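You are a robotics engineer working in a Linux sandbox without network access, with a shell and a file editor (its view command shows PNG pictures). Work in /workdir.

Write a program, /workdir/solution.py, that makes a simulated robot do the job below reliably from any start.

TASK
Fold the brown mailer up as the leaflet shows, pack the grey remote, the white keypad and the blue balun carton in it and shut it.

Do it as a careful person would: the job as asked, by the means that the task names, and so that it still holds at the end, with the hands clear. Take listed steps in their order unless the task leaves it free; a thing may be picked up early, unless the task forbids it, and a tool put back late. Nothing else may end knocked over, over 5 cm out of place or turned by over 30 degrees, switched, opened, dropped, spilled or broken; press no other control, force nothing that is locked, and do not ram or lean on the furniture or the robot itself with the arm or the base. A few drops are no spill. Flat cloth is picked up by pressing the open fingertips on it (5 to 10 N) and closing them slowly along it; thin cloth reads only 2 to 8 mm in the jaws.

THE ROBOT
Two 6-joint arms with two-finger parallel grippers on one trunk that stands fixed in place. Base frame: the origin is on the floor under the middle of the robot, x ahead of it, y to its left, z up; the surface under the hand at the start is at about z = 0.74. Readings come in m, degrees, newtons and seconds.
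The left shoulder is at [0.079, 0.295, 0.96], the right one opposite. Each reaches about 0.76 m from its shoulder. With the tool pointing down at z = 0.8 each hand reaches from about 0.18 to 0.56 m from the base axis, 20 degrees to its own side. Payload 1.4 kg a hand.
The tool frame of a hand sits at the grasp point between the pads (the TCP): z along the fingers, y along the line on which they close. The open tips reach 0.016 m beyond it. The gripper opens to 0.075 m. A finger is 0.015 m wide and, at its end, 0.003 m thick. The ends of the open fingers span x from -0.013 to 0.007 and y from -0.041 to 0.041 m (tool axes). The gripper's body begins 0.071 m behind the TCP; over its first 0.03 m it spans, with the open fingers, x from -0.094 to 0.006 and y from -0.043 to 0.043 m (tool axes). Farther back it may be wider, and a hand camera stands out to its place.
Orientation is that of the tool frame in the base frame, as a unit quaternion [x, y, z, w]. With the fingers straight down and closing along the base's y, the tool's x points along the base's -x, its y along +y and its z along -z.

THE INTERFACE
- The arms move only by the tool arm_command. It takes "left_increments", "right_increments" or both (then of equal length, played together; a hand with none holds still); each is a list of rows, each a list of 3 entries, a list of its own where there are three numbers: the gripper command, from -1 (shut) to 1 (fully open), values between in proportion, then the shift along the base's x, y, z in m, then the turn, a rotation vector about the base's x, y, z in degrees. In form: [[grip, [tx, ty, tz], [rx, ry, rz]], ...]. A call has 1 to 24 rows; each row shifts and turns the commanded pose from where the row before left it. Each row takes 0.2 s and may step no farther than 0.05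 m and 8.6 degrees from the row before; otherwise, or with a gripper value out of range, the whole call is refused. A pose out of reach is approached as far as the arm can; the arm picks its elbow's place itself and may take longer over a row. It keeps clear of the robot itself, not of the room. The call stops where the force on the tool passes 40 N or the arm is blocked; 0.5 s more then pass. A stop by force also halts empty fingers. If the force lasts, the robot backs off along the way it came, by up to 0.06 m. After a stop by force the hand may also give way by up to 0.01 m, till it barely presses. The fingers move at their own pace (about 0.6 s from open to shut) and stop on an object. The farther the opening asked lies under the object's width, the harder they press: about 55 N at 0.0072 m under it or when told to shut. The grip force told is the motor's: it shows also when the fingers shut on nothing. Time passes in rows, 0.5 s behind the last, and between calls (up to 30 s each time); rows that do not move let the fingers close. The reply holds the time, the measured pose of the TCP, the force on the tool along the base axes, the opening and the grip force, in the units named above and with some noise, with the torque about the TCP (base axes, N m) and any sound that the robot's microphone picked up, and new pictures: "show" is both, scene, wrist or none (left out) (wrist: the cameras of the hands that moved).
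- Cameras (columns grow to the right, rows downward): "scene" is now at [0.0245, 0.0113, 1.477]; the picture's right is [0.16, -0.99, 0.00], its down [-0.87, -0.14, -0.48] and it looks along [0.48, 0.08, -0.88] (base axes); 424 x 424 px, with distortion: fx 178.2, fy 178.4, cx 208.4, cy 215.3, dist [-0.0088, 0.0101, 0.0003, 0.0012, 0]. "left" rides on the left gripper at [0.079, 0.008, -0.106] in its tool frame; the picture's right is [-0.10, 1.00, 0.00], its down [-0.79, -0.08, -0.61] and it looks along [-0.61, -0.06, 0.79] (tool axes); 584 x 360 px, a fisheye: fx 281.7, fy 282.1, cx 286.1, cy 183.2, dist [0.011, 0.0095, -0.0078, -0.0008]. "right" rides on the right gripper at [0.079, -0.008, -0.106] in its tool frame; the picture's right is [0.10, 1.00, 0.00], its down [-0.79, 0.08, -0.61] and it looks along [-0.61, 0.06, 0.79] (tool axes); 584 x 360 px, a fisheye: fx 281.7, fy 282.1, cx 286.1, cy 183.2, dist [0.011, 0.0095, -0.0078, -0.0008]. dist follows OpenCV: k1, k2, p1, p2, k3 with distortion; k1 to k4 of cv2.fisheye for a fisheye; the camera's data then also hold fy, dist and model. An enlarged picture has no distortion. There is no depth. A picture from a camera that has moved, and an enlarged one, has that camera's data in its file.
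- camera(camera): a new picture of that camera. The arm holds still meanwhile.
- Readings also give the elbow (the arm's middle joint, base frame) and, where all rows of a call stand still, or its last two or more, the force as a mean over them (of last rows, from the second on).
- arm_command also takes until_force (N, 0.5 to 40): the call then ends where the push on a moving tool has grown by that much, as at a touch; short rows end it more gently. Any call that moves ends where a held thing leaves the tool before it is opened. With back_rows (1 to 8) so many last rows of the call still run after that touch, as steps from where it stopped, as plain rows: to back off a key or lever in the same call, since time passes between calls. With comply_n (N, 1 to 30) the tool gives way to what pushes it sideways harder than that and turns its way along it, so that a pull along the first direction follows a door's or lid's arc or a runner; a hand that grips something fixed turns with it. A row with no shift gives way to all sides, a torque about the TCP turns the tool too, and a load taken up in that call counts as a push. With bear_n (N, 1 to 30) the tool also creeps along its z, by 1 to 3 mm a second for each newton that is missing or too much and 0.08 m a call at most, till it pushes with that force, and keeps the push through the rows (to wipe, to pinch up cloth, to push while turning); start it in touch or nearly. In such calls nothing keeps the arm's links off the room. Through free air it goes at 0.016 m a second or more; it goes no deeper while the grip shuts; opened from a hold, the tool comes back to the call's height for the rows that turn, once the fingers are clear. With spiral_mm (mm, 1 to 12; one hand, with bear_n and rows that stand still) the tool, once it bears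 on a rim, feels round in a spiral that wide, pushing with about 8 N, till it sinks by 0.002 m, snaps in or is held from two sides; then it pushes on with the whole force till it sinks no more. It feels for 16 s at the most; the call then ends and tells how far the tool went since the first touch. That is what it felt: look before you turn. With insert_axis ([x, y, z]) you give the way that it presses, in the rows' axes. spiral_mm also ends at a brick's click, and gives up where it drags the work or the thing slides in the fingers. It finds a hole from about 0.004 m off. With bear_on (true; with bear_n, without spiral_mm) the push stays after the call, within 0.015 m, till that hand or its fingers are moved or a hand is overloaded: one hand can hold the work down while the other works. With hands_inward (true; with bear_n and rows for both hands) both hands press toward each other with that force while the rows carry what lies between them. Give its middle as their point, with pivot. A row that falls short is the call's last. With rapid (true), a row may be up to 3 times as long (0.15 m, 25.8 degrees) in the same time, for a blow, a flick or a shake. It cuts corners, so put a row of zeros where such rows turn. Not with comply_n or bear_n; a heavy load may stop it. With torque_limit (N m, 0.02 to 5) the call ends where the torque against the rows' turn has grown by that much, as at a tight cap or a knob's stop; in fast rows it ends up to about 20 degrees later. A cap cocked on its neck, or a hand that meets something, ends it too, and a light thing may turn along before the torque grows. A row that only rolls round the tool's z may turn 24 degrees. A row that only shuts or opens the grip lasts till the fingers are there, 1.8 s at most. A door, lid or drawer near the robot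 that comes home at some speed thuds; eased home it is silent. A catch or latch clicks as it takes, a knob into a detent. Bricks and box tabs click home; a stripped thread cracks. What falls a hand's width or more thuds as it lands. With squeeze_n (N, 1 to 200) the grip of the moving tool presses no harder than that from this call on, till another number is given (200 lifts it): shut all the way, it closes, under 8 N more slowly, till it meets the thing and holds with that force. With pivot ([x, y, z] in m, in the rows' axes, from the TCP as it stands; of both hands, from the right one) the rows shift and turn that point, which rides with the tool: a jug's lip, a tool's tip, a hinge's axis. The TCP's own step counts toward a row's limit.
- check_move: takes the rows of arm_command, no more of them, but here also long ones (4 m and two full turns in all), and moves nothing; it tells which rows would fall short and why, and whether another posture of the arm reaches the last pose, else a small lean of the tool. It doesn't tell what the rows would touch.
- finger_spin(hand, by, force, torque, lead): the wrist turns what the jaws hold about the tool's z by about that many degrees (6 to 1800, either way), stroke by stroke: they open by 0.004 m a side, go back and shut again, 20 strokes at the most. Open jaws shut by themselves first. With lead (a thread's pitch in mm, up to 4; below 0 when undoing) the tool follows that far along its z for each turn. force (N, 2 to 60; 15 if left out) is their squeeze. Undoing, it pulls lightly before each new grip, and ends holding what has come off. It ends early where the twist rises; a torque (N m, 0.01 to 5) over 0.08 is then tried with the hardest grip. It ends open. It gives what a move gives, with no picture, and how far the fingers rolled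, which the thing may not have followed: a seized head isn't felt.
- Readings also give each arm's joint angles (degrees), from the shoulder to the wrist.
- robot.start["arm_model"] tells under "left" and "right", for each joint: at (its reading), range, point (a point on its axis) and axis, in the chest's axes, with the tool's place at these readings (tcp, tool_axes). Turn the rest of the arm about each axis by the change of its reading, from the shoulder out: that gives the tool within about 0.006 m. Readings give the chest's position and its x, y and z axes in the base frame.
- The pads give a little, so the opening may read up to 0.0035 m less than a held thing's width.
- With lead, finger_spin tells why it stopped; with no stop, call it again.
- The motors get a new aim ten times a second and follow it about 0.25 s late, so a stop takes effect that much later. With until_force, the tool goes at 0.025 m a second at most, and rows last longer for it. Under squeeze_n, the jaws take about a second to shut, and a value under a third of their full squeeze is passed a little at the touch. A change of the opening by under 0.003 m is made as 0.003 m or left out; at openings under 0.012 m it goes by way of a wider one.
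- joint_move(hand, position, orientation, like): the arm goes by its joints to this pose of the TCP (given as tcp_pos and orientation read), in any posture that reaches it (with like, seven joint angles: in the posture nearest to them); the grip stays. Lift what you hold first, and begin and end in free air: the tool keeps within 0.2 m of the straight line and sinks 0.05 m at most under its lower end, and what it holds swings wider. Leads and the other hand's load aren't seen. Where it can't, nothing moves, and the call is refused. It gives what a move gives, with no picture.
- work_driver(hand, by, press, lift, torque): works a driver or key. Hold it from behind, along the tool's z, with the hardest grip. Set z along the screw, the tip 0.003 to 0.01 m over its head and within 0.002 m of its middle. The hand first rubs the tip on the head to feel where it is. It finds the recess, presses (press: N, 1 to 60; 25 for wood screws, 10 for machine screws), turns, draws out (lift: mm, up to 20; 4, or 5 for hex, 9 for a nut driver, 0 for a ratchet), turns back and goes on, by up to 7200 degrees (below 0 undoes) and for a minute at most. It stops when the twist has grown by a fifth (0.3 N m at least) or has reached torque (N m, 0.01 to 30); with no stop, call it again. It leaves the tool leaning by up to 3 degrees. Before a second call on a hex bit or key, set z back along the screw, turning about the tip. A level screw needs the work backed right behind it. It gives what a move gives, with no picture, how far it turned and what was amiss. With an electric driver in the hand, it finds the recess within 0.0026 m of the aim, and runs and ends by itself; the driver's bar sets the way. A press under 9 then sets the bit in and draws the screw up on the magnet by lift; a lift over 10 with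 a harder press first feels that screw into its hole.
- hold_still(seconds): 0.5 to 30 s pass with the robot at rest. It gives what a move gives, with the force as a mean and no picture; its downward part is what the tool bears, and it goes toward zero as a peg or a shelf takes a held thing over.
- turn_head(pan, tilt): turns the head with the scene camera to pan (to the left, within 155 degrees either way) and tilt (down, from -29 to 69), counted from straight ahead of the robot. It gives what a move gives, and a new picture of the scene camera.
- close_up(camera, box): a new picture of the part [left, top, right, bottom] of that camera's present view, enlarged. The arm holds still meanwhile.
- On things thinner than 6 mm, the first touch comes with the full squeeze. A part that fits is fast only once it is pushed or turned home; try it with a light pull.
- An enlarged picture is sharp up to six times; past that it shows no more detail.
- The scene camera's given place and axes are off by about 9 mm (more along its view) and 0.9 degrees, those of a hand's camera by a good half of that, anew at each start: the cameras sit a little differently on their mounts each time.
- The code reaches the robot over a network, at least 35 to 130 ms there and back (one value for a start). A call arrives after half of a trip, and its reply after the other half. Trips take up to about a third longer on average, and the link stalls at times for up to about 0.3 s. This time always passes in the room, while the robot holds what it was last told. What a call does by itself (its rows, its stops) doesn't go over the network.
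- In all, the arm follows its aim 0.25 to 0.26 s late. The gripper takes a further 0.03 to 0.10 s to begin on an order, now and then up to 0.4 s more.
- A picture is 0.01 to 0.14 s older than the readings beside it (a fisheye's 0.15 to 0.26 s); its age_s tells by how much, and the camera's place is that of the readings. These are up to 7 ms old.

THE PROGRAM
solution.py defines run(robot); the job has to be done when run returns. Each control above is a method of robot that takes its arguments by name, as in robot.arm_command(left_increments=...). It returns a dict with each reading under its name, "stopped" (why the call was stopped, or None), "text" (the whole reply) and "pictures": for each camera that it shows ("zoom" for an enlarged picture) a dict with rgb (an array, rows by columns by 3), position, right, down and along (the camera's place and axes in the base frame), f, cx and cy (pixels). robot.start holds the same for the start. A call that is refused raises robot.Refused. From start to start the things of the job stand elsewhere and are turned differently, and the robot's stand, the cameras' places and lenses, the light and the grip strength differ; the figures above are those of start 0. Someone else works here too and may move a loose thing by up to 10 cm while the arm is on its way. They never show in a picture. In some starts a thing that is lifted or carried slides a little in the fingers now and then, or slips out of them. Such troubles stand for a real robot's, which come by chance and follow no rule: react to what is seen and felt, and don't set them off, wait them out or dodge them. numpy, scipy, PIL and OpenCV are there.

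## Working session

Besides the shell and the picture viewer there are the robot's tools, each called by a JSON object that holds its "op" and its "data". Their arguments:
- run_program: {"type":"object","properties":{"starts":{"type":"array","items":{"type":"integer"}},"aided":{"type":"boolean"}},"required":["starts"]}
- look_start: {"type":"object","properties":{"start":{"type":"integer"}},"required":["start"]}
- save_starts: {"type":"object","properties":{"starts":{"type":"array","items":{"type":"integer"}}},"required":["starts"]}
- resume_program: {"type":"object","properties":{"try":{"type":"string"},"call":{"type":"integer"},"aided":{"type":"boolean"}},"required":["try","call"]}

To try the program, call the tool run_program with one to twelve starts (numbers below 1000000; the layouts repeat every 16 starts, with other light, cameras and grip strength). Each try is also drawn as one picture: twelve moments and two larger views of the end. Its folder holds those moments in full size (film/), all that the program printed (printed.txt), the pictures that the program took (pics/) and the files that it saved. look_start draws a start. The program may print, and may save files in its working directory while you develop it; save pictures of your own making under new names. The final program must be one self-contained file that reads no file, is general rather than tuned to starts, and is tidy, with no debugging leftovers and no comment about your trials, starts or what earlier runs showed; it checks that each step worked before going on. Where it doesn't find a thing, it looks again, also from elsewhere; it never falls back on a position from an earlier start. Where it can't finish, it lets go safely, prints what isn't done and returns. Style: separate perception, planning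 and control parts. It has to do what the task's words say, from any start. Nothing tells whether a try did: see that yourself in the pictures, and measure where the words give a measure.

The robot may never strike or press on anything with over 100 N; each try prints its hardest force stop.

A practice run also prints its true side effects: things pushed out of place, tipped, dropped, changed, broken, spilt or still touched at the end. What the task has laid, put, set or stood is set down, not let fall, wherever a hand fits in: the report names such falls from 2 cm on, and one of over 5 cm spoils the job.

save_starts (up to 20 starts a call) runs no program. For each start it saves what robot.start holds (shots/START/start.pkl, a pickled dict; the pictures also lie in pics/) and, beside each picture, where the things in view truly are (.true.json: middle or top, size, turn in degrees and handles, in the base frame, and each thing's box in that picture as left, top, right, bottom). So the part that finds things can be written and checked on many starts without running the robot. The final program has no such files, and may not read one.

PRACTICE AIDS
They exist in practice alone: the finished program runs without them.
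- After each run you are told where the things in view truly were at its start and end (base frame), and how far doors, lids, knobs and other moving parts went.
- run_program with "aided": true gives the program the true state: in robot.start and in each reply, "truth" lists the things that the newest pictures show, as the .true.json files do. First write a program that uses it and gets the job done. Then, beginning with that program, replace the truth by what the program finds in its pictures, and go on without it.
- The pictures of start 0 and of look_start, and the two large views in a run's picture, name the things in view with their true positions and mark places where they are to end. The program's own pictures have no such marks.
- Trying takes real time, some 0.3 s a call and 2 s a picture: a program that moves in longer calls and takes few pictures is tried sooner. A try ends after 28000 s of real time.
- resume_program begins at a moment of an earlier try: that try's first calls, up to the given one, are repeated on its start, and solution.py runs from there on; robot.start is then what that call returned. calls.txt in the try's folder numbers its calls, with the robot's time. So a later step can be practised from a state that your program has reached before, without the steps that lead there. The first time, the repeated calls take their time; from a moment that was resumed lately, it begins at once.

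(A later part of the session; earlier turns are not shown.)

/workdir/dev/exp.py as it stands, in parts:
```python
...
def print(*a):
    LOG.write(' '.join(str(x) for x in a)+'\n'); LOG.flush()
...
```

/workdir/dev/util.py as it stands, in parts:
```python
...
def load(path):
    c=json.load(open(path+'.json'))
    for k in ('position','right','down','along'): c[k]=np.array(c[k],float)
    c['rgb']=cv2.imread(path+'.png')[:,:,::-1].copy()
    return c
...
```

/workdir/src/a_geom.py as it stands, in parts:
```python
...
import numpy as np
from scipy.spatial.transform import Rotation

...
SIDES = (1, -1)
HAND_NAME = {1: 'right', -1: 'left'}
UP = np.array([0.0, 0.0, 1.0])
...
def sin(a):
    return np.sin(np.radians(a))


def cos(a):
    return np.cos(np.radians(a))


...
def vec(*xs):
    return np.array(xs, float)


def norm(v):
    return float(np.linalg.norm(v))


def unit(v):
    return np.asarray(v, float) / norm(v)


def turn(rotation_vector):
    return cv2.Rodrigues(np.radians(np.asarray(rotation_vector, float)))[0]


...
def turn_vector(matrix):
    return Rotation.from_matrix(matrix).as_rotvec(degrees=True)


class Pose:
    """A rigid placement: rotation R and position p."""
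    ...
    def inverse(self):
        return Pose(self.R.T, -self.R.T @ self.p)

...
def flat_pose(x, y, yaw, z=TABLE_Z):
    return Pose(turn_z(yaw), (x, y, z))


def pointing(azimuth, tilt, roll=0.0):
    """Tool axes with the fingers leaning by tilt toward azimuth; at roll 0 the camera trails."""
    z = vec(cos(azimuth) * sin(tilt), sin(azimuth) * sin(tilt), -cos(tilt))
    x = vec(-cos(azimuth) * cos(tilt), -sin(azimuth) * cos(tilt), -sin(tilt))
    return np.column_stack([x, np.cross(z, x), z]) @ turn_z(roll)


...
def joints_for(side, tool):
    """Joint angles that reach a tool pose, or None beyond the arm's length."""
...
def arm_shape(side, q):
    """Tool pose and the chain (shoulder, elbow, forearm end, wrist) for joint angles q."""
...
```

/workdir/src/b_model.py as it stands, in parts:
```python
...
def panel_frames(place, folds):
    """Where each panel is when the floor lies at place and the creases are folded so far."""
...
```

View /workdir/pics/m.png

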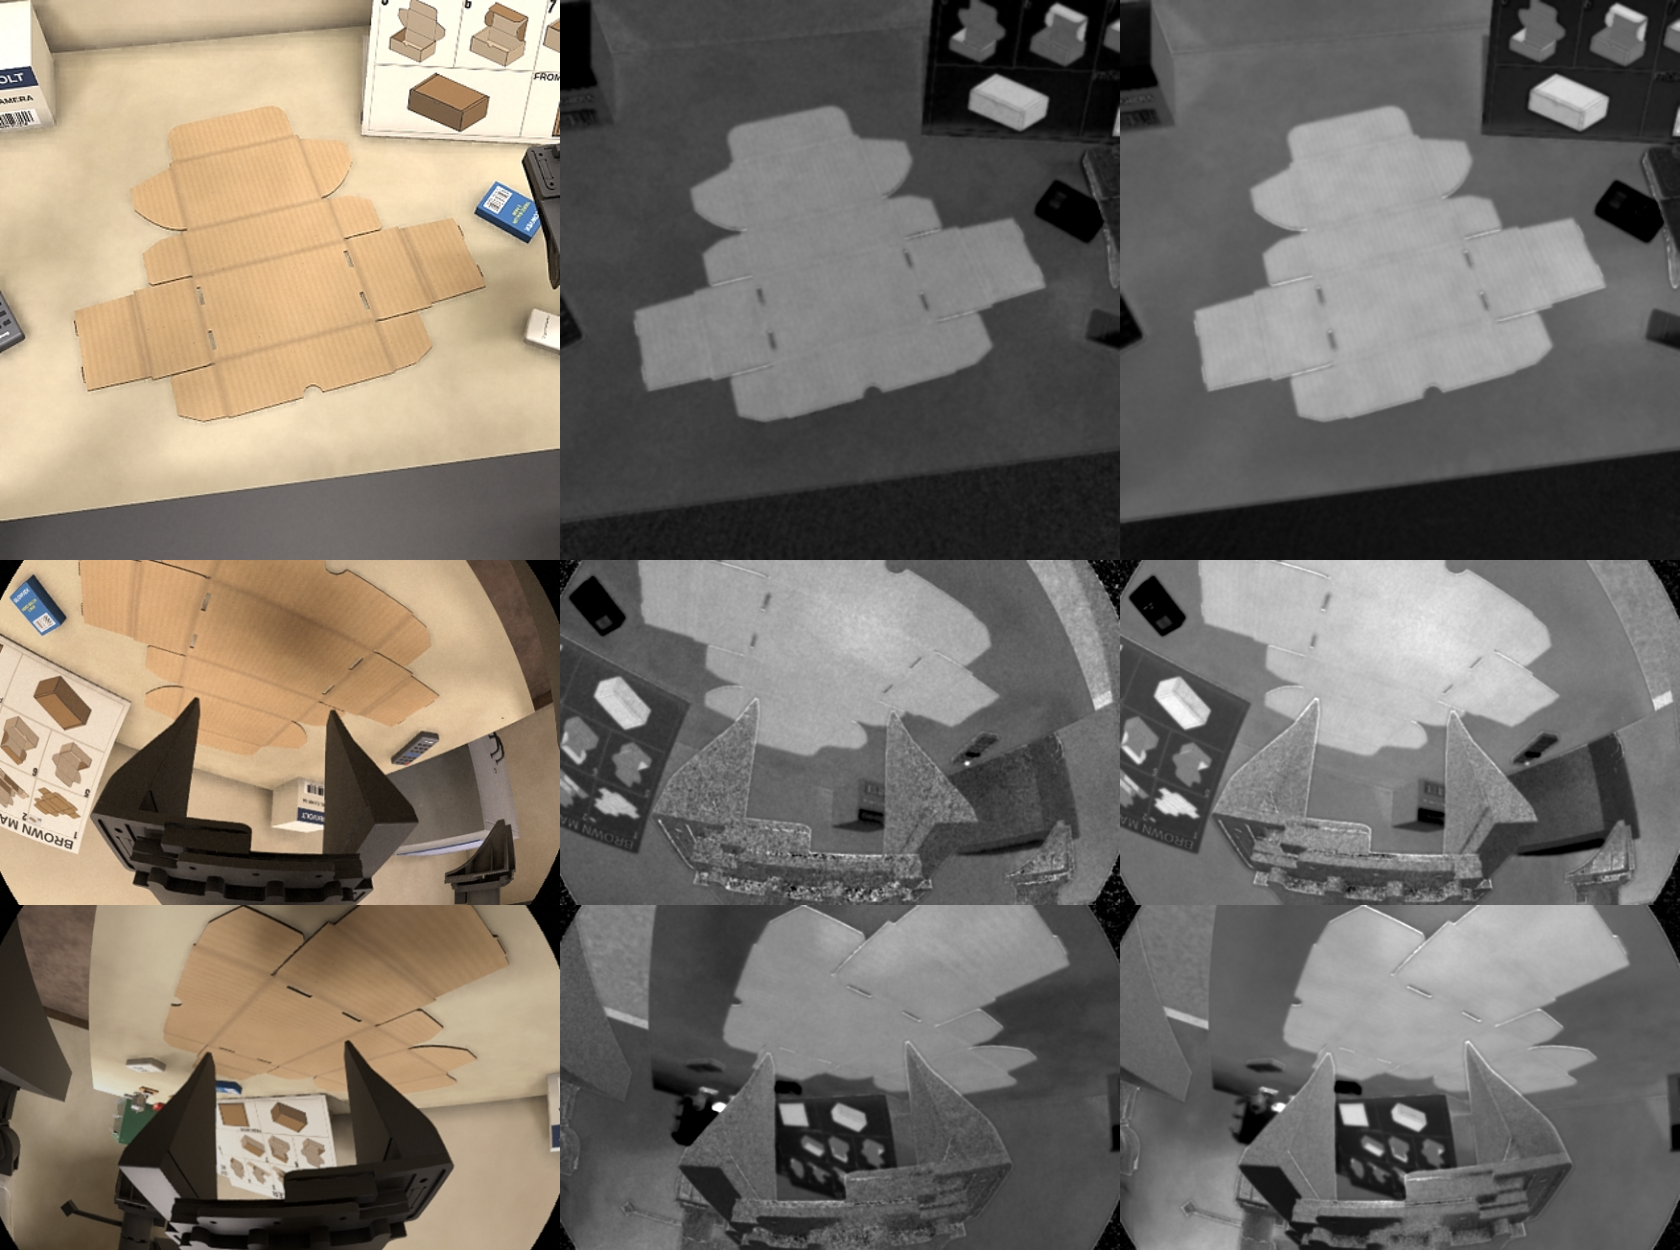

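```bash
cd /workdir; cat > src/c1_vision.py <<'E'


# ---------------------------------------------------------------------------
# Perception: pictures and edges
# ---------------------------------------------------------------------------

def rows_unit(v):
    return v / (np.linalg.norm(v, axis=-1, keepdims=True) + 1e-9)


def rows_dot(a, b):
    return (a * b).sum(-1)


def nudged(pose, change):
    """A pose shifted (mm) and turned (degrees) in its own axes."""
    return pose @ Pose(turn(change[3:6]), change[:3])


def sample(image, pixels):
    """Values of an image at any array of pixel positions; NaN outside it."""
    flat = np.asarray(pixels, np.float32).reshape(-1, 2)
    block = np.zeros((-(-len(flat) // 1024) * 1024 or 1024, 2), np.float32)
    block[:len(flat)] = flat
    values = cv2.remap(image, block.reshape(-1, 1024, 2), None, cv2.INTER_LINEAR, borderValue=np.nan)
    return values.reshape(-1)[:len(flat)].reshape(np.shape(pixels)[:-1])


class View:
    """A picture with its lens and the camera's place (axes: right, down, along)."""

    def __init__(self, picture):
        self.rgb = np.asarray(picture['rgb'])
        axes = np.column_stack([picture[k] for k in ('right', 'down', 'along')]).astype(float)
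        self.camera = Pose(Rotation.from_matrix(axes).as_matrix(), 1000 * np.array(picture['position']))
        self.focus = vec(picture['f'], picture.get('fy', picture['f']))
        self.centre = vec(picture['cx'], picture['cy'])
        self.fisheye = picture.get('model') == 'fisheye'
        self.distortion = np.array(picture.get('dist', np.zeros(5)), float)
        smooth = np.log(cv2.GaussianBlur(self.rgb.astype(np.float32), (0, 0), 0.7) + 8)
        self.redness = smooth[..., 0] - smooth[..., 1]
        self.light = smooth.mean(-1)
        self.dark = self.light < np.percentile(self.light, 80) - 0.95
        self.card_redness = np.where(self.dark, np.float32(np.nan), self.redness)

    def pixels(self, points, camera=None):
        x, y, z = np.moveaxis((camera or self.camera).inverse()(points), -1, 0)
        k = self.distortion
        if self.fisheye:
            r = np.hypot(x, y) + 1e-9
            t = np.arctan2(r, z)
            scale = np.minimum(t, 1.6) * (1 + np.polyval([k[3], k[2], k[1], k[0], 0], np.minimum(t, 1.3) ** 2)) / r
            a, b = x * scale, y * scale
        else:
            a, b = x / np.maximum(z, 1), y / np.maximum(z, 1)
            r2 = a * a + b * b
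            scale = 1 + r2 * (k[0] + r2 * (k[1] + r2 * k[4]))
            a, b = (a * scale + 2 * k[2] * a * b + k[3] * (r2 + 2 * a * a),
                    b * scale + 2 * k[3] * a * b + k[2] * (r2 + 2 * b * b))
        return np.stack([a, b], -1) * self.focus + self.centre

    def normals(self, points, directions, camera=None):
        """Pixels of edge points and the unit directions in the picture across those edges."""
        pixels = self.pixels(points, camera)
        return pixels, rows_unit(self.pixels(points + directions, camera) - pixels)


def find_edges(image, pixels, normals, reach, least, signed=True):
    """Looks along each normal for the steepest drop. Gives its offset in pixels and its steepness (0: none)."""
    steps = np.arange(-reach - 1.5, reach + 1.6, 0.5)
    profile = sample(image, pixels[:, None] + steps[:, None] * normals[:, None])
    drop = (profile[:, :-4] - profile[:, 4:]) / 2
    drop, steps = np.nan_to_num(drop if signed else np.abs(drop)), steps[2:-2]
    best = 1 + (drop * (1 - 0.4 * (steps / reach) ** 2))[:, 1:-1].argmax(1)
    before, peak, after = (drop[np.arange(len(best)), best + k] for k in (-1, 0, 1))
    shift = 0.25 * (before - after) / np.minimum(before - 2 * peak + after, -1e-6)
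    return steps[best] + np.clip(shift, -0.5, 0.5), np.where((peak > least) & (before > 0) & (after > 0), peak, 0.0)


def solve(residuals, guess, spread, rounds=3, soft=1.0, start=None):
    """Robust least squares for parameters expected within spread of a guess. Gives them and their uncertainty."""
    guess, spread = np.asarray(guess, float), np.asarray(spread, float)
    x = guess.copy() if start is None else np.array(start, float)
    now = residuals(x)
    slopes = np.column_stack([(residuals(x + 0.02 * step) - now) / 0.02 for step in np.eye(len(x))])
    for _ in range(rounds):
        weights = 1 / (1 + (now / soft) ** 2)
        curvature = slopes.T @ (weights[:, None] * slopes) + np.diag(spread ** -2.0)
        x = x - np.linalg.solve(curvature, slopes.T @ (weights * now) + (x - guess) / spread ** 2)
        now = residuals(x)
    return x, np.sqrt(np.diag(np.linalg.inv(curvature)))


# ---------------------------------------------------------------------------
# Perception: the mailer's edges as a camera sees them
# ---------------------------------------------------------------------------

PANEL_NAMES = list(PANELS)


def make_rim(spacing=5.0):
    """Points along every panel's outline: panel number, place and direction of the outline."""
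    rim = []
    for number, (_, _, _, outline) in enumerate(PANELS.values()):
        for a, b in zip(outline, np.roll(outline, -1, 0)):
            count = max(1, round(norm(b - a) / spacing))
            rim += [(number, *(a + (b - a) * (k + 0.5) / count), CARD / 2, *unit(b - a), 0) for k in range(count)]
    rim = np.array(rim)
    return rim[:, 0].astype(int), rim[:, 1:4], rim[:, 4:7]


RIM_PANEL, RIM_POINT, RIM_TANGENT = make_rim()
PANEL_BOUNDS = [ConvexHull(outline).equations for _, _, _, outline in PANELS.values()]


def panel_depths(frames, eye, points):
    """For each panel and each sight line through a point: how far behind the point it meets the panel, or NaN."""
    depths = []
    for frame, bounds in zip(frames.values(), PANEL_BOUNDS):
        back = frame.inverse()
        origin, ray = back(eye), back(points) - back(eye)
        t = (CARD / 2 - origin[2]) / np.where(np.abs(ray[:, 2]) < 1e-6, 1e-6, ray[:, 2])
        inside = ((origin[:2] + t[:, None] * ray[:, :2]) @ bounds[:, :2].T + bounds[:, 2]).max(1) < 0.3
        depths.append(np.where(inside & (t > 0), (t - 1) * np.linalg.norm(ray, axis=1), np.nan))
    return np.array(depths)


class Rim:
    """The edge points of the mailer that are in sight from eye; skyline marks those with no card behind them."""

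    def __init__(self, frames, eye):
        R = np.array([f.R for f in frames.values()])[RIM_PANEL]
        self.panel, self.local = RIM_PANEL, RIM_POINT
        tangent, normal = np.einsum('nij,nj->ni', R, RIM_TANGENT), R[:, :, 2]
        sight = rows_unit(self.points(frames) - eye)
        across = rows_unit(np.cross(tangent, sight))
        across *= np.sign(rows_dot(across, np.cross(tangent, normal)))[:, None]
        self.local = RIM_POINT + np.outer(np.sign(rows_dot(across, normal)), UP * CARD / 2)
        points = self.points(frames)
        own = np.arange(len(frames))[:, None] == RIM_PANEL
        hidden = ((panel_depths(frames, eye, points) < -5) & ~own).any(0)
        beside = np.fmin(panel_depths(frames, eye, points + 1.5 * across), panel_depths(frames, eye, points + 4 * across))
        keep = ~hidden & ~(beside < 12).any(0) & (np.abs(rows_dot(tangent, sight)) < 0.95)
        self.panel, self.local, self.across = RIM_PANEL[keep], self.local[keep], across[keep]
        self.skyline = np.isnan(beside).all(0)[keep]

    def points(self, frames):
        R, p = np.array([f.R for f in frames.values()]), np.array([f.p for f in frames.values()])
        return np.einsum('nij,nj->ni', R[self.panel], self.local) + p[self.panel]


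def outline_match(view, points, across, camera, reach):
    """Pairs outline points with edges of card colour. Gives the paired points' numbers, pixels and normals."""
    pixels, normals = view.normals(points, across, camera)
    offsets, strength = find_edges(view.card_redness, pixels, normals, reach, 0.012)
    found = np.flatnonzero(strength)
    return found, (pixels + offsets[:, None] * normals)[found], normals[found]


def locate_camera(view, place, doubt=8.0):
    """Where a camera truly is, from the flat blank at place. Also gives the blank's points and their pixels."""
    frames = panel_frames(place, {})
    rim = Rim(frames, view.camera.p)
    points, across = rim.points(frames)[rim.skyline], rim.across[rim.skyline]
    pan = np.arange(-doubt, doubt + 0.1, 1.0)
    trials = [nudged(view.camera, (0, 0, forward, a, b, c)) for a in pan for b in pan for c in pan[::2] for forward in (0,)]
    band = np.stack([points[::3] - 6 * across[::3], points[::3] + 6 * across[::3]])
    seen = sample(view.card_redness, np.array([view.pixels(band, camera) for camera in trials]))
    camera = trials[np.nansum(np.clip(seen[:, 0] - seen[:, 1], -0.1, 0.1), 1).argmax()]
    for reach in (12, 8, 5, 3, 3):
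        found, pixels, normals = outline_match(view, points, across, camera, reach)
        change, _ = solve(lambda x: rows_dot(view.pixels(points[found], nudged(camera, x)) - pixels, normals),
                          np.zeros(6), (10, 10, 10, 3, 3, 3), soft=reach / 4)
        camera = nudged(camera, change)
    good = np.abs(rows_dot(view.pixels(points[found], camera) - pixels, normals)) < 1.5
    return camera, (place.inverse()(points[found][good]), pixels[good], normals[good])
E
sed -i 's/^from scipy.spatial.transform import Rotation/from scipy.spatial import ConvexHull\nfrom scipy.spatial.transform import Rotation/' src/a_geom.py
cat > dev/vb.py <<'E'
import pickle,glob,sys,time,json
for f in sorted(glob.glob('/workdir/src/*.py')): exec(compile(open(f).read(),f,'exec'))
np.set_printoptions(precision=2,suppress=True,linewidth=200)
def overlay(view,frames,camera=None,scale=2):
    camera=camera or view.camera; im=cv2.resize(view.rgb[:,:,::-1],None,fx=scale,fy=scale,interpolation=cv2.INTER_CUBIC).copy()
    rim=Rim(frames,camera.p)
    for (u,v),s in zip((view.pixels(rim.points(frames),camera)+0.5)*scale-0.5,rim.skyline):
        if abs(u)<5000 and abs(v)<5000: cv2.circle(im,(int(u*8),int(v*8)),8,(255,0,0) if s else (0,160,0),-1,cv2.LINE_AA,3)
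    return im
def montage(ims,cols,path='/workdir/pics/m.png'):
    H=max(i.shape[0] for i in ims);W=max(i.shape[1] for i in ims); M=np.zeros((H*(-(-len(ims)//cols)),W*min(cols,len(ims)),3),np.uint8)
    for k,im in enumerate(ims): M[k//cols*H:k//cols*H+im.shape[0],k%cols*W:k%cols*W+im.shape[1]]=im
    cv2.imwrite(path,M)
def toolof(r,s):
    n=HAND_NAME[s]; return Pose(Rotation.from_quat(r[n+'_orientation']).as_matrix(),1000*np.array(r[n+'_tcp_pos']))
E
cat > dev/v2.py <<'E'
exec(open('/workdir/dev/vb.py').read())
D=pickle.load(open('/workdir/runs/048_start8/cal.pkl','rb')); B=flat_pose(404,-56,-81); ims=[]; out=[]
for k,d in enumerate(D):
    t=time.time(); v=View(d['pic']); cam,(P,px,n)=locate_camera(v,B); res=rows_dot(v.pixels(B(P),cam)-px,n)
    e=v.camera.inverse()@cam; out.append((cam.R,cam.p,P,px,n))
    if k%3==0: print(k,d['side'],len(P),'rms %.2f mean %.2f'%(res.std(),res.mean()),e.p,turn_vector(e.R),'%.1fs'%(time.time()-t))
    if k in (3,30): ims.append(overlay(v,panel_frames(B,{}),cam,1.5))
montage(ims,2); pickle.dump(out,open('/workdir/dev/cal48.pkl','wb'))
E
python3 dev/v2.py
```

```text
0 0 352 rms 0.40 mean -0.07 [ 6.55  4.56 -4.43] [0.76 0.17 0.1 ] 0.2s
3 1 264 rms 0.44 mean -0.03 [ 9.48 -2.43 -6.47] [-5.34  2.95 -2.26] 0.1s
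6 1 255 rms 0.44 mean -0.03 [ 11.35  -6.34 -11.98] [-3.48  1.45 -0.18] 0.1s
9 1 295 rms 0.35 mean 0.01 [  4.5   -1.71 -21.39] [-0.69  3.44  0.16] 0.1s
12 1 256 rms 0.34 mean 0.01 [ -9.32  -3.93 -24.41] [-0.48  3.09 -1.34] 0.1s
15 1 254 rms 0.40 mean -0.02 [  2.26   0.73 -17.77] [-2.35  2.54 -5.24] 0.1s
18 1 263 rms 0.36 mean -0.01 [10.64 -1.84 -8.5 ] [-3.24 -0.09 -3.31] 0.1s
21 1 239 rms 0.32 mean -0.01 [-0.01  4.86 -9.66] [-0.1   1.23 -6.06] 0.1s
24 -1 248 rms 0.37 mean 0.01 [-5.16  6.98 -6.98] [1.77 0.06 1.05] 0.1s
27 -1 245 rms 0.38 mean -0.03 [ 3.43 -3.54 -2.66] [-0.23 -0.32  3.7 ] 0.1s
30 -1 248 rms 0.34 mean 0.02 [-5.5   3.65 -9.04] [2.37 1.79 0.14] 0.1s
33 -1 223 rms 0.29 mean 0.02 [ 7.17 -2.99 -5.58] [-0.14 -2.09  3.07] 0.1s
36 -1 241 rms 0.38 mean -0.05 [-0.61 -2.07 -3.96] [-1.32 -0.27  0.87] 0.1s
39 -1 296 rms 0.36 mean -0.02 [ -3.7    9.79 -10.59] [ 4.51 -1.69 -0.26] 0.1s
42 -1 309 rms 0.31 mean 0.01 [ 0.91  4.8  -8.74] [ 3.11 -1.76  1.39] 0.1s
```

```bash
cd /workdir; cat > dev/v3.py <<'E'
exec(open('/workdir/dev/vb.py').read())
from scipy.optimize import least_squares
D=pickle.load(open('/workdir/runs/048_start8/cal.pkl','rb')); C=pickle.load(open('/workdir/dev/cal48.pkl','rb'))
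def grav(s,q):
    # potential-energy slope for gripper mass (1 kg at tool (-35,0,-110)) and arm
    def U(q):
        T,ch=arm_shape(s,q); return vec(T((-25,0,-120))[2]*1.0, ch[1][2], ch[2][2], ch[3][2])
    u=U(q); return np.array([(U(q+0.01*e)-u)/np.radians(0.01)*9.81e-3 for e in np.eye(6)])
for s in SIDES:
    rows=[(d,c) for d,c in zip(D,C) if d['side']==s]
    T=[toolof(d['r'],s) for d,c in rows]; Q=np.array([joints_for(s,t) for t in T]); Qr=np.array([np.delete(d['r'][HAND_NAME[s]+'_joint angles'],2) for d,c in rows])
    M=[t.inverse()@View(d['pic']).camera for t,(d,c) in zip(T,rows)]; print('mount',M[0].p,np.std([m.p for m in M],0),'q diff',np.abs(Q-Qr).max(0))
    true=[Pose(c[0],c[1]) for d,c in rows]
    G=np.array([grav(s,q) for q in Q]); g=G[:,:,0]; dirs=np.sign(np.diff(np.vstack([joints_for(s,Pose(pointing(0,0),(300,-330*s,930))),Q]),axis=0))
    def run(feats,tag):
        F=np.stack(feats,-1); n=F.shape[-1]
        def res(x,raw=False):
            out=[]
            for q,f,t in zip(Q,F,true):
                cam=nudged(arm_shape(s,q+(f*x[6:].reshape(6,n)).sum(1))[0]@M[0],x[:6]); e=cam.inverse()@t
                tip=M[0].inverse()((0,0,16)); out.append(np.r_[t(tip)-cam(tip),turn_vector(e.R)*3])
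            return np.array(out) if raw else np.r_[np.ravel(out),x[:3]/4,x[3:6]/0.4,x[6:]/4]
        o=least_squares(res,np.zeros(6+6*n)); e=res(o.x,True)
        print(s,tag,'tip rms',np.sqrt((e[:,:3]**2).mean(0)),'rot',np.sqrt((e[:,3:]**2).mean(0))/3,'mount',o.x[:6]); print(o.x[6:].reshape(6,n).T); return e
    one=np.ones_like(Q)
    run([0*one],'mount only'); run([one],'offs'); run([one,g],'+grav'); run([one,g,np.tanh(g/0.1)],'+sign'); run([one,g,dirs],'+dir'); run([one,g,sin(Q),cos(Q)],'+sincos'); run([one,g,Q/90],'+scale')
E
python3 dev/v3.py
```

```text
Traceback (most recent call last):
  File "/workdir/dev/v3.py", line 11, in <module>
    T=[toolof(d['r'],s) for d,c in rows]; Q=np.array([joints_for(s,t) for t in T]); Qr=np.array([np.delete(d['r'][HAND_NAME[s]+'_joint angles'],2) for d,c in rows])
       ~~~~~~^^^^^^^^^^
  File "<string>", line 15, in toolof
KeyError: 'right_orientation'
```

```bash
cd /workdir; python3 -c "
import pickle
D=pickle.load(open('/workdir/runs/048_start8/cal.pkl','rb')); print(D[1]['r'])"
python3 - <<'E'
s=open('/workdir/dev/v3.py').read()
s=s.replace("def grav","RC=[c['r'] for c in pickle.load(open('/workdir/runs/048_start8/rec.pkl','rb'))]; NM=[c['name'] for c in pickle.load(open('/workdir/runs/048_start8/rec.pkl','rb'))]\nidx=[i for i,n in enumerate(NM) if n=='camera'][1:]\nfor d,i in zip(D[1:],idx): d['r']=RC[i-1]\ndef grav",1)
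open('/workdir/dev/v3.py','w').write(s)
E
python3 dev/v3.py
```

```text
{'stopped': None, 'taken': ''}
mount [  78.42   -8.87 -105.34] [0.6  0.86 0.64] q diff [0.09 0.15 0.24 0.24 0.11 0.15]
1 mount only tip rms [5.96 5.85 4.14] rot [1.69 2.01 2.36] mount [  5.08  -1.27 -14.35  -1.72   2.16  -2.02]
[[0. 0. 0. 0. 0. 0.]]
1 offs tip rms [3.93 3.98 2.3 ] rot [0.74 1.13 1.22] mount [  7.57   7.52 -19.47   0.34  -0.07  -0.28]
[[ 1.22 -1.37  3.64 -5.79  0.35 -1.64]]
1 +grav tip rms [3.38 3.8  1.87] rot [0.65 1.03 0.97] mount [  8.36   2.7  -15.38   0.63  -0.29  -0.47]
[[  1.05  -5.16   4.57  -4.87  -0.12  -1.76]
 [  0.    -0.83   0.54  -2.1   -5.21 -10.7 ]]
1 +sign tip rms [3.32 3.77 1.75] rot [0.65 1.02 0.97] mount [  8.2    2.74 -15.28   0.54  -0.29  -0.47]
[[ 1.09 -2.48  2.4  -4.87 -0.14 -1.68]
 [ 0.   -0.78  0.63 -1.53 -0.98  2.38]
 [-0.    2.48 -2.4  -0.28 -0.85 -1.77]]
1 +dir tip rms [3.47 3.19 1.75] rot [0.51 0.73 0.65] mount [  8.04   3.51 -15.69   0.39  -0.45  -0.59]
[[ 1.11 -4.48  5.04 -4.98 -0.12 -1.81]
 [ 0.   -0.7   0.71 -1.23 -1.38 -7.86]
 [-0.1  -0.14 -0.23 -0.65 -0.68 -0.78]]
1 +sincos tip rms [2.08 2.61 1.39] rot [0.59 0.88 0.96] mount [  7.41   6.04 -16.8    0.41  -0.37  -0.51]
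[[ 0.   -9.98 11.12 -5.58 -4.17 -2.04]
 [ 0.   -0.88  1.64 -2.74  0.61 -8.33]
 [ 1.01 -2.08 -2.28 -1.31  4.56 -0.24]
 [ 0.91  5.84  3.31  0.41  1.43  0.71]]
1 +scale tip rms [2.41 2.97 1.36] rot [0.63 0.91 0.97] mount [  7.84   6.06 -17.04   0.5   -0.37  -0.52]
[[ 0.92 -4.29 12.14 -6.17  1.08 -1.62]
 [-0.   -0.88  1.53 -3.64 -1.04 -8.45]
 [ 0.76 -4.91 -3.53 -0.35 -1.04 -0.33]]
mount [  77.61    8.18 -106.27] [0.62 0.85 0.75] q diff [0.09 0.16 0.23 0.17 0.13 0.13]
-1 mount only tip rms [3.59 2.93 2.37] rot [2.12 1.4  1.12] mount [ 0.12  0.13 -5.61  0.38 -0.16  1.62]
[[0. 0. 0. 0. 0. 0.]]
-1 offs tip rms [2.74 2.84 2.6 ] rot [1.01 1.13 0.91] mount [-1.87  0.87 -6.54 -0.26 -0.38 -0.23]
[[ 0.62  0.69 -0.62  0.77  2.47 -0.93]]
-1 +grav tip rms [2.64 2.85 1.8 ] rot [0.97 1.11 0.65] mount [-1.78 -2.31 -4.86 -0.22 -0.5  -0.34]
[[ 0.61  0.85 -1.81  1.21  2.35 -0.73]
 [-0.    0.11 -0.2  -1.53 -3.72 -6.94]]
-1 +sign tip rms [2.6  2.8  1.78] rot [0.93 1.07 0.68] mount [-1.75 -2.23 -4.9  -0.22 -0.53 -0.36]
[[ 0.63  0.46 -0.83  1.13  2.27 -0.73]
 [ 0.    0.13 -0.15 -1.25  3.05 -5.42]
 [ 0.   -0.46  0.83 -0.18 -1.36 -0.18]]
-1 +dir tip rms [2.01 1.84 1.72] rot [0.71 0.67 0.55] mount [-1.77 -1.53 -4.62 -0.62 -0.48 -0.31]
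[[ 0.61  1.37 -1.62  1.5   2.43 -0.82]
 [ 0.    0.2  -0.12 -0.7   0.48  0.13]
 [-0.14 -0.17 -0.09 -0.56 -0.84 -0.87]]
-1 +sincos tip rms [2.4  2.66 1.56] rot [0.93 1.09 0.67] mount [-1.36 -1.56 -6.18 -0.1  -0.54 -0.37]
[[-0.74 -4.49  0.55 -0.29  0.36 -1.11]
 [-0.   -0.89  0.2   0.49 -4.96 -7.03]
 [ 0.59 -2.05 -1.17 -0.33  2.13 -0.07]
 [ 1.39  2.96  0.9   2.67 -0.15  0.69]]
-1 +scale tip rms [2.49 2.63 1.6 ] rot [0.96 1.1  0.65] mount [-1.5  -1.54 -6.53 -0.01 -0.52 -0.36]
[[ 0.86 -1.61  0.39  2.15  1.26 -0.7 ]
 [-0.   -0.91  0.28 -0.   -5.62 -5.63]
 [-0.52 -4.3  -0.72 -2.16  1.12 -0.34]]
```

```bash
cd /workdir; cat > dev/v4.py <<'E'
exec(open('/workdir/dev/vb.py').read())
ims=[]
for k,s in ((8,1),(8,-1),(0,1),(3,-1)):
    st=pickle.load(open(f'/workdir/shots/{k}/start.pkl','rb')); v=View(st['pictures'][HAND_NAME[s]]); T=toolof(st,s); M=T.inverse()@v.camera; print(M.p,turn_vector(M.R))
    sc=2.5; x0,y0=90,120; im=cv2.resize(np.clip((v.rgb[y0:350,x0:490,::-1]/255.)**0.6*255,0,255).astype(np.uint8),None,fx=sc*0.8,fy=sc*0.8,interpolation=cv2.INTER_CUBIC)
    for e in (-1,1):
        for L in ([(6,37.5,-70),(6,37.5,16),(-6,37.5,16),(-55,37.5,-40)],[(6,39.5,16),(6,42.5,0),(6,47.5,-20),(6,54.5,-40),(6,62,-60)]):
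            L=np.array(L)*(1,e,1); P=np.vstack([np.linspace(a,b,8) for a,b in zip(L,L[1:])])
            for u,w in (v.pixels(T(P))-(x0,y0)+0.5)*sc*0.8-0.5: cv2.circle(im,(int(u*8),int(w*8)),8,(0,0,255),-1,cv2.LINE_AA,3)
    ims.append(im)
montage(ims,2)
E
python3 dev/v4.py
```

```text
[  79.64   -8.61 -106.75] [-30.59 -27.67  81.  ]
[  78.79    7.73 -107.11] [-28.49 -31.33  91.64]
[  78.39   -6.98 -107.07] [-30.59 -27.71  81.17]
[  79.53    8.   -106.87] [-28.3  -31.3   91.88]
```

View /workdir/pics/m.png

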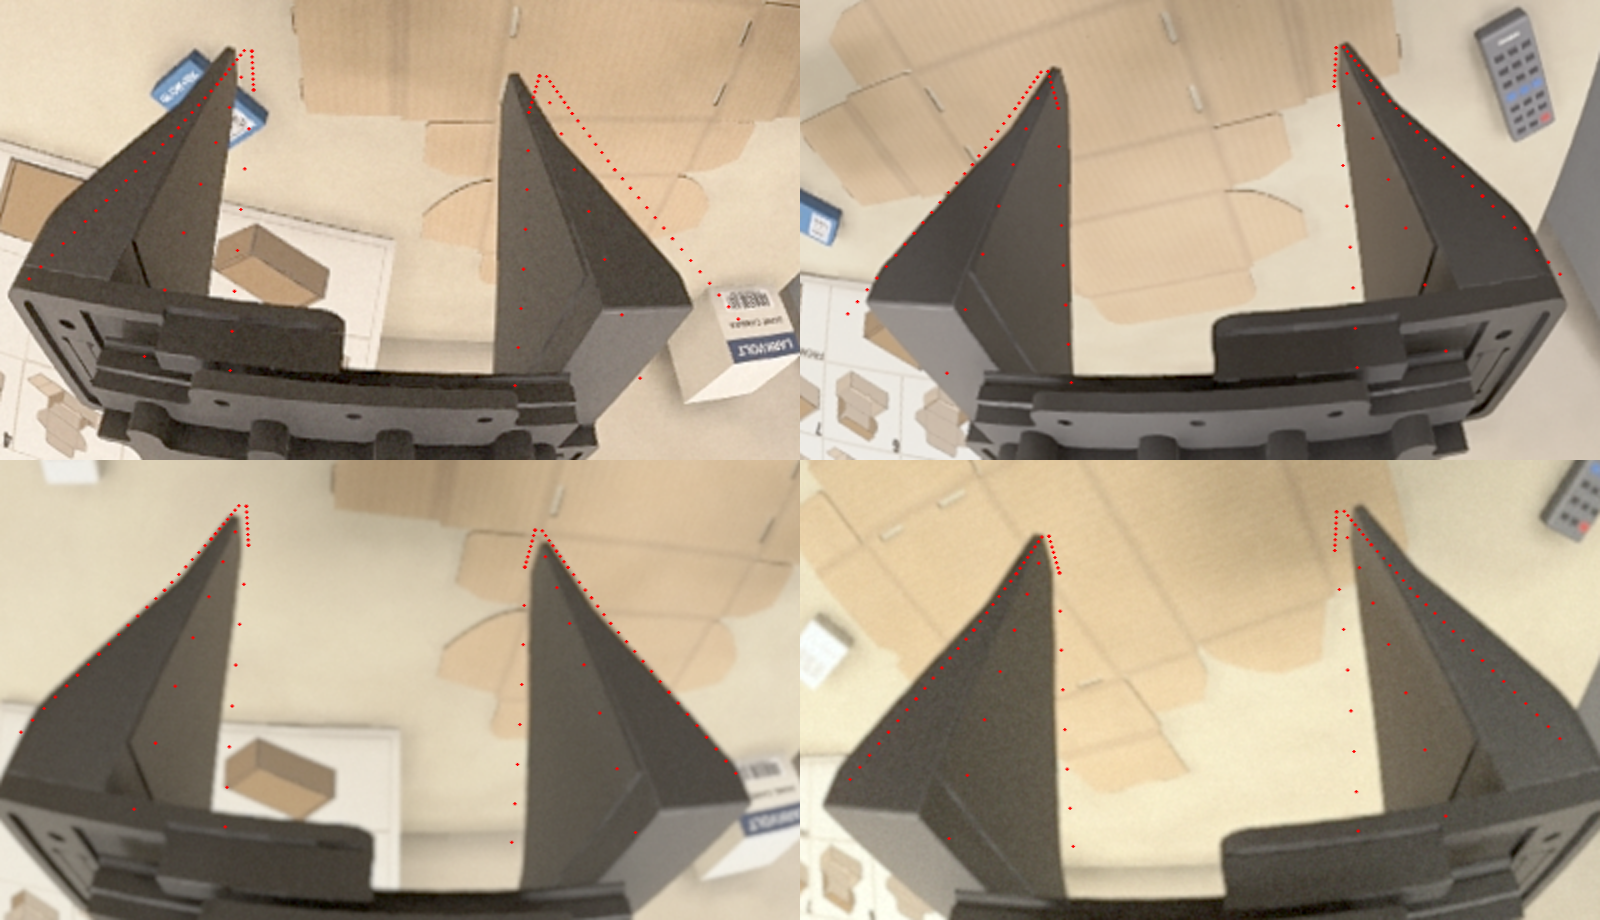

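```bash
cd /workdir; cat > dev/v5.py <<'E'
exec(open('/workdir/dev/vb.py').read())
from scipy.optimize import least_squares
ZO=np.array([13,8,0,-8,-16,-24,-32,-40,-48.]); ZI=np.array([13,6,0,-8,-16,-24,-32.])
shape0=np.r_[np.interp(-ZO,[-16,0,20,40,60],[2,5,10,17,24.5]),np.interp(-ZI,[-16,40],[-6,-55]),16]
def model(sh,gap=75):
    P=[];N=[]
    for e in (1,-1):
        for z,t in zip(ZO,sh[:9]): P.append((6,e*(gap/2+t),z)); N.append((0,e*0.3,-1))
        for z,x in zip(ZI,sh[9:16]): P.append((x,e*gap/2,z)); N.append((-0.87,0,-1))
        P.append((6,e*(gap/2+1.0),sh[16])); N.append((0,1,0))
    return np.array(P,float),np.array(N,float)
V=[]
for k in range(16):
    st=pickle.load(open(f'/workdir/shots/{k}/start.pkl','rb'))
    for s in SIDES:
        v=View(st['pictures'][HAND_NAME[s]]); V.append((k,s,v,toolof(st,s).inverse()@v.camera,st[HAND_NAME[s]+'_finger_gap']))
for s in SIDES:
    print(s,np.mean([m.p for k,ss,v,m,g in V if ss==s],0),np.std([m.p for k,ss,v,m,g in V if ss==s],0),np.mean([turn_vector(m.R) for k,ss,v,m,g in V if ss==s],0),np.std([turn_vector(m.R) for k,ss,v,m,g in V if ss==s],0),np.round(np.mean([m.R for k,ss,v,m,g in V if ss==s],0),4).tolist())
MN={s:Pose(Rotation.from_matrix([m.R for k,ss,v,m,g in V if ss==s]).mean().as_matrix(),np.mean([m.p for k,ss,v,m,g in V if ss==s],0)) for s in SIDES}
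X=np.zeros((32,6)); sh=shape0.copy(); SP=vec(3,3,5,.4,.4,.4)
for it,reach in enumerate((16,10,5,3,3,3)):
    obs=[]
    for i,(k,s,v,m,g) in enumerate(V):
        P,Tn=model(sh); cam=nudged(MN[s],X[i]); px=v.pixels(P,cam); t=rows_unit(v.pixels(P+Tn,cam)-px); n=t[:,::-1]*(1,-1)
        inner=v.pixels(np.array([(0,np.sign(p[1])*39,p[2]-3) if j%17>=9 else (6,np.sign(p[1])*37,p[2]) for j,p in enumerate(P)]),cam); n*=np.sign(rows_dot(n,px-inner))[:,None]
        gray=cv2.GaussianBlur(v.rgb.astype(np.float32).mean(-1),(0,0),0.7)
        o,st_=find_edges(-gray,px,n,reach,8); obs.append((px+o[:,None]*n,n,st_>0))
    def res(x,raw=False):
        P,_=model(x[:17] if it>1 else shape0); Y=x[17:].reshape(32,6); r=np.array([rows_dot(v.pixels(P,nudged(MN[s],y))-o[0],o[1])*o[2] for (k,s,v,m,g),y,o in zip(V,Y,obs)])
        return r if raw else np.r_[r.ravel()/0.4,(Y/SP).ravel()]
    o=least_squares(res,np.r_[sh,X.ravel()],loss='soft_l1',f_scale=2,max_nfev=8); X=o.x[17:].reshape(32,6); sh=o.x[:17] if it>1 else sh
    r=res(o.x,True); print(reach,np.median(np.abs(r)),r.std(),np.mean([o_[2].mean() for o_ in obs]))
print(sh); print(shape0); print(X.std(0),X.mean(0)); print(X[16:18]); print(np.median(r,0)); print(np.abs(r).max(1))
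E
python3 dev/v5.py
```

```text
1 [  79.23   -7.67 -106.9 ] [0.6  0.63 0.17] [-30.57 -27.68  81.09] [0.07 0.06 0.09] [[0.0978, -0.7872, -0.6088], [0.9952, 0.0771, 0.0602], [-0.0004, -0.6118, 0.791]]
-1 [  79.56    8.05 -106.77] [0.48 0.42 0.16] [-28.42 -31.35  91.77] [0.07 0.05 0.09] [[-0.0975, -0.7873, -0.6088], [0.9952, -0.077, -0.0597], [0.0001, -0.6117, 0.7911]]
16 1.374519305391308 3.686386170148408 0.9329044117647058
10 1.0776747732784817 2.5204229546301193 0.9476102941176471
5 0.5467429553634608 1.4894600820085557 0.9283088235294117
3 0.29318188687773195 0.6642114174039301 0.9117647058823529
3 0.1295114266595777 0.34022076854501937 0.9761029411764706
3 0.11848290327742014 0.232674124512592 0.9806985294117647
[ -0.4    2.38   3.78   5.18   6.8   10.05  13.37  16.68  20.01  -7.63 -14.01 -19.38 -24.68 -29.96 -35.08 -40.41  11.43]
[  2.56   3.5    5.     7.     9.    11.4   14.2   17.    20.    -8.62 -14.75 -20.   -27.   -34.   -41.   -48.    16.  ]
[2.59 3.11 6.37 0.31 0.2  0.3 ] [-0.22  1.66  4.47  0.05  0.04  0.03]
[[ 5.08  4.74 -7.98  0.36  0.26 -0.57]
 [-0.65  4.42 -4.67 -0.26 -0.52 -0.06]]
[ 0.   -0.03 -0.01 -0.01 -0.    0.   -0.03  0.02  0.01 -0.04 -0.07  0.05 -0.06  0.04  0.08 -0.03 -0.04  0.    0.01  0.03  0.05  0.03 -0.    0.01  0.03  0.   -0.03 -0.1  -0.05  0.   -0.    0.13  0.26
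 -0.  ]
[1.26 0.63 0.68 0.36 0.56 0.42 1.16 0.63 1.78 0.44 0.93 0.58 0.39 0.84 0.59 0.89 1.15 0.57 0.66 0.53 0.48 0.4  0.57 1.13 0.61 0.66 0.81 0.71 0.47 0.51 0.53 0.63]
```

{"op": "save_starts", "data": {"starts": [16,17,18,19,20,21,22,23,24,25,26,27,28,29,30,31,32,33,34,35]}}

```text
shots/16: start.pkl, pics/000_scene.true.json, pics/000_right.true.json, pics/000_left.true.json
shots/17: start.pkl, pics/000_scene.true.json, pics/000_right.true.json, pics/000_left.true.json
shots/18: start.pkl, pics/000_scene.true.json, pics/000_right.true.json, pics/000_left.true.json
shots/19: start.pkl, pics/000_scene.true.json, pics/000_right.true.json, pics/000_left.true.json
shots/20: start.pkl, pics/000_scene.true.json, pics/000_right.true.json, pics/000_left.true.json
shots/21: start.pkl, pics/000_scene.true.json, pics/000_right.true.json, pics/000_left.true.json
shots/22: start.pkl, pics/000_scene.true.json, pics/000_right.true.json, pics/000_left.true.json
shots/23: start.pkl, pics/000_scene.true.json, pics/000_right.true.json, pics/000_left.true.json
shots/24: start.pkl, pics/000_scene.true.json, pics/000_right.true.json, pics/000_left.true.json
shots/25: start.pkl, pics/000_scene.true.json, pics/000_right.true.json, pics/000_left.true.json
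shots/26: start.pkl, pics/000_scene.true.json, pics/000_right.true.json, pics/000_left.true.json
shots/27: start.pkl, pics/000_scene.true.json, pics/000_right.true.json, pics/000_left.true.json
shots/28: start.pkl, pics/000_scene.true.json, pics/000_right.true.json, pics/000_left.true.json
shots/29: start.pkl, pics/000_scene.true.json, pics/000_right.true.json, pics/000_left.true.json
shots/30: start.pkl, pics/000_scene.true.json, pics/000_right.true.json, pics/000_left.true.json
shots/31: start.pkl, pics/000_scene.true.json, pics/000_right.true.json, pics/000_left.true.json
shots/32: start.pkl, pics/000_scene.true.json, pics/000_right.true.json, pics/000_left.true.json
shots/33: start.pkl, pics/000_scene.true.json, pics/000_right.true.json, pics/000_left.true.json
shots/34: start.pkl, pics/000_scene.true.json, pics/000_right.true.json, pics/000_left.true.json
shots/35: start.pkl, pics/000_scene.true.json, pics/000_right.true.json, pics/000_left.true.json
```

{"op": "save_starts", "data": {"starts": [36,37,38,39,40,41,42,43,44,45,46,47,48,49,50,51,52,53,54,55]}}

```text
shots/36: start.pkl, pics/000_scene.true.json, pics/000_right.true.json, pics/000_left.true.json
shots/37: start.pkl, pics/000_scene.true.json, pics/000_right.true.json, pics/000_left.true.json
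shots/38: start.pkl, pics/000_scene.true.json, pics/000_right.true.json, pics/000_left.true.json
shots/39: start.pkl, pics/000_scene.true.json, pics/000_right.true.json, pics/000_left.true.json
shots/40: start.pkl, pics/000_scene.true.json, pics/000_right.true.json, pics/000_left.true.json
shots/41: start.pkl, pics/000_scene.true.json, pics/000_right.true.json, pics/000_left.true.json
shots/42: start.pkl, pics/000_scene.true.json, pics/000_right.true.json, pics/000_left.true.json
shots/43: start.pkl, pics/000_scene.true.json, pics/000_right.true.json, pics/000_left.true.json
shots/44: start.pkl, pics/000_scene.true.json, pics/000_right.true.json, pics/000_left.true.json
shots/45: start.pkl, pics/000_scene.true.json, pics/000_right.true.json, pics/000_left.true.json
shots/46: start.pkl, pics/000_scene.true.json, pics/000_right.true.json, pics/000_left.true.json
shots/47: start.pkl, pics/000_scene.true.json, pics/000_right.true.json, pics/000_left.true.json
shots/48: start.pkl, pics/000_scene.true.json, pics/000_right.true.json, pics/000_left.true.json
shots/49: start.pkl, pics/000_scene.true.json, pics/000_right.true.json, pics/000_left.true.json
shots/50: start.pkl, pics/000_scene.true.json, pics/000_right.true.json, pics/000_left.true.json
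shots/51: start.pkl, pics/000_scene.true.json, pics/000_right.true.json, pics/000_left.true.json
shots/52: start.pkl, pics/000_scene.true.json, pics/000_right.true.json, pics/000_left.true.json
shots/53: start.pkl, pics/000_scene.true.json, pics/000_right.true.json, pics/000_left.true.json
shots/54: start.pkl, pics/000_scene.true.json, pics/000_right.true.json, pics/000_left.true.json
shots/55: start.pkl, pics/000_scene.true.json, pics/000_right.true.json, pics/000_left.true.json
```

```bash
cd /workdir; cat > dev/v5.py <<'E'
exec(open('/workdir/dev/vb.py').read())
ZO=np.array([11,6,0,-8,-16,-24,-32,-40,-48.]); ZI=np.array([12,6,0,-8,-16,-24,-32.])
shape0=np.r_[np.interp(-ZO,[-16,0,20,40,60],[2,5,10,17,24.5]),np.interp(-ZI,[-16,40],[-6,-55]),16]
def model(sh,gap=75):
    P=[];N=[];I=[]
    for e in (1,-1):
        for z,t in zip(ZO,sh[:9]): P.append((6,e*(gap/2+t),z)); N.append((0,e*0.3,-1)); I.append((0,-e,0))
        for z,x in zip(ZI,sh[9:16]): P.append((x,e*gap/2,z)); N.append((-0.87,0,-1)); I.append((0,e,0))
        P.append((6,e*(gap/2+1.2),sh[16])); N.append((0,1,0)); I.append((0,0,-1))
    return np.array(P,float),np.array(N,float),np.array(I,float)
V=[]
for k in range(56):
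    st=pickle.load(open(f'/workdir/shots/{k}/start.pkl','rb'))
    for s in SIDES:
        v=View(st['pictures'][HAND_NAME[s]]); V.append((k,s,v,toolof(st,s).inverse()@v.camera,cv2.GaussianBlur(v.rgb.astype(np.float32).mean(-1),(0,0),0.7)))
MN={s:Pose(Rotation.from_matrix([m.R for k,ss,v,m,g in V if ss==s]).mean().as_matrix(),np.mean([m.p for k,ss,v,m,g in V if ss==s],0)) for s in SIDES}
for s in SIDES: print(MN[s].p,turn_vector(MN[s].R),np.std([m.p for k,ss,v,m,g in V if ss==s],0))
X=np.zeros((len(V),6)); sh=shape0.copy(); SP=vec(2.7,2.7,6,.35,.35,.35)
for it,reach in enumerate((16,12,10,6,4,3,3,3,3)):
    obs=[]; P,Tn,I=model(sh)
    for i,(k,s,v,m,gray) in enumerate(V):
        cam=nudged(MN[s],X[i]); px=v.pixels(P,cam); t=rows_unit(v.pixels(P+Tn,cam)-px); n=t[:,::-1]*(1,-1)
        n*=np.sign(rows_dot(n,px-v.pixels(P+I,cam)))[:,None]
        o,st_=find_edges(-gray,px,n,reach,8); ob=(px+o[:,None]*n,n,st_>0); obs.append(ob)
        X[i],sd=solve(lambda x: rows_dot(v.pixels(P,nudged(MN[s],x))-ob[0],ob[1])*ob[2]/0.4,np.zeros(6),SP,start=X[i],soft=reach)
    m_=X.mean(0); Y=X-m_
    def res(x):
        P=model(x)[0]; return np.array([rows_dot(v.pixels(P,nudged(MN[s],y))-o[0],o[1])*o[2] for (k,s,v,m,g),y,o in zip(V,Y,obs)])
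    sh,_=solve(lambda x:res(x).ravel(),sh,np.full(17,20.)); r=res(sh); X=Y
    print(reach,np.median(np.abs(r)),r.std(),np.mean([o_[2].mean() for o_ in obs]),m_)
print(sh); print(shape0); print(X.std(0),sd); print(X[16:18]); print(np.median(r[::2],0)); print(np.median(r[1::2],0)); print(np.sort(np.abs(r).max(1))[-10:])
E
python3 dev/v5.py
```

```text
[  79.37   -7.76 -106.88] [-30.56 -27.7   81.1 ] [0.71 0.7  0.25]
[  79.54    7.91 -106.62] [-28.44 -31.37  91.79] [0.65 0.49 0.38]
16 0.45233201915394494 1.530586346770109 0.9343487394957984 [ 0.12  3.02  4.33  1.94  0.02 -0.02]
12 0.32461337048961925 0.6266542437925176 0.9989495798319327 [ 0.15  0.37 -0.43  0.02  0.02  0.03]
10 0.3208567549819492 0.5986084558718582 0.9989495798319327 [0.19 0.04 0.11 0.03 0.01 0.04]
6 0.313518500403862 0.5322141592045535 0.9989495798319327 [ 0.16 -0.03  0.07 -0.01  0.02  0.05]
4 0.30576092812087924 0.47313333670066116 0.9986869747899159 [ 0.14 -0.04  0.07 -0.01  0.03  0.05]
3 0.30264019523461755 0.44382566709265264 0.998424369747899 [ 0.14 -0.04  0.06 -0.01  0.03  0.05]
3 0.30465076557287374 0.4440814839345726 0.9986869747899159 [ 0.13 -0.04  0.07 -0.01  0.03  0.05]
3 0.302786894096481 0.4444944549334465 0.9986869747899159 [ 0.14 -0.04  0.06 -0.01  0.03  0.05]
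3 0.30326393574324106 0.4431101207328413 0.9989495798319327 [ 0.14 -0.04  0.07 -0.01  0.03  0.05]
[  3.56   4.44   5.5    6.91   9.21  12.55  15.88  19.22  22.5   -6.21 -11.66 -16.87 -22.22 -27.4  -32.63 -37.88  14.52]
[  2.94   3.88   5.     7.     9.    11.4   14.2   17.    20.    -9.5  -14.75 -20.   -27.   -34.   -41.   -48.    16.  ]
[3.25 3.21 6.19 0.29 0.26 0.26] [0.61 0.3  0.22 0.13 0.23 0.12]
[[ 5.17  2.75 -9.46  0.12  0.26 -0.54]
 [-0.59  2.69 -6.52 -0.35 -0.62 -0.23]]
[ 0.08  0.12  0.12  0.13  0.09  0.08  0.15  0.2   0.11 -0.28 -0.37 -0.34 -0.45 -0.56 -0.7  -0.72 -0.05 -0.1  -0.13 -0.12 -0.16 -0.09 -0.11 -0.14 -0.2  -0.13  0.28  0.31  0.3   0.52  0.68  1.02  1.19
  0.17]
[ 0.43  0.44  0.39  0.41  0.35  0.35  0.3   0.29  0.35 -0.51 -0.47 -0.5  -0.28 -0.06  0.16  0.42 -0.19 -0.5  -0.46 -0.46 -0.41 -0.44 -0.38 -0.35 -0.31 -0.4   0.45  0.48  0.42  0.28  0.17  0.06 -0.03
  0.1 ]
[1.74 1.88 1.93 2.01 2.03 2.18 2.56 3.28 3.49 3.53]
```

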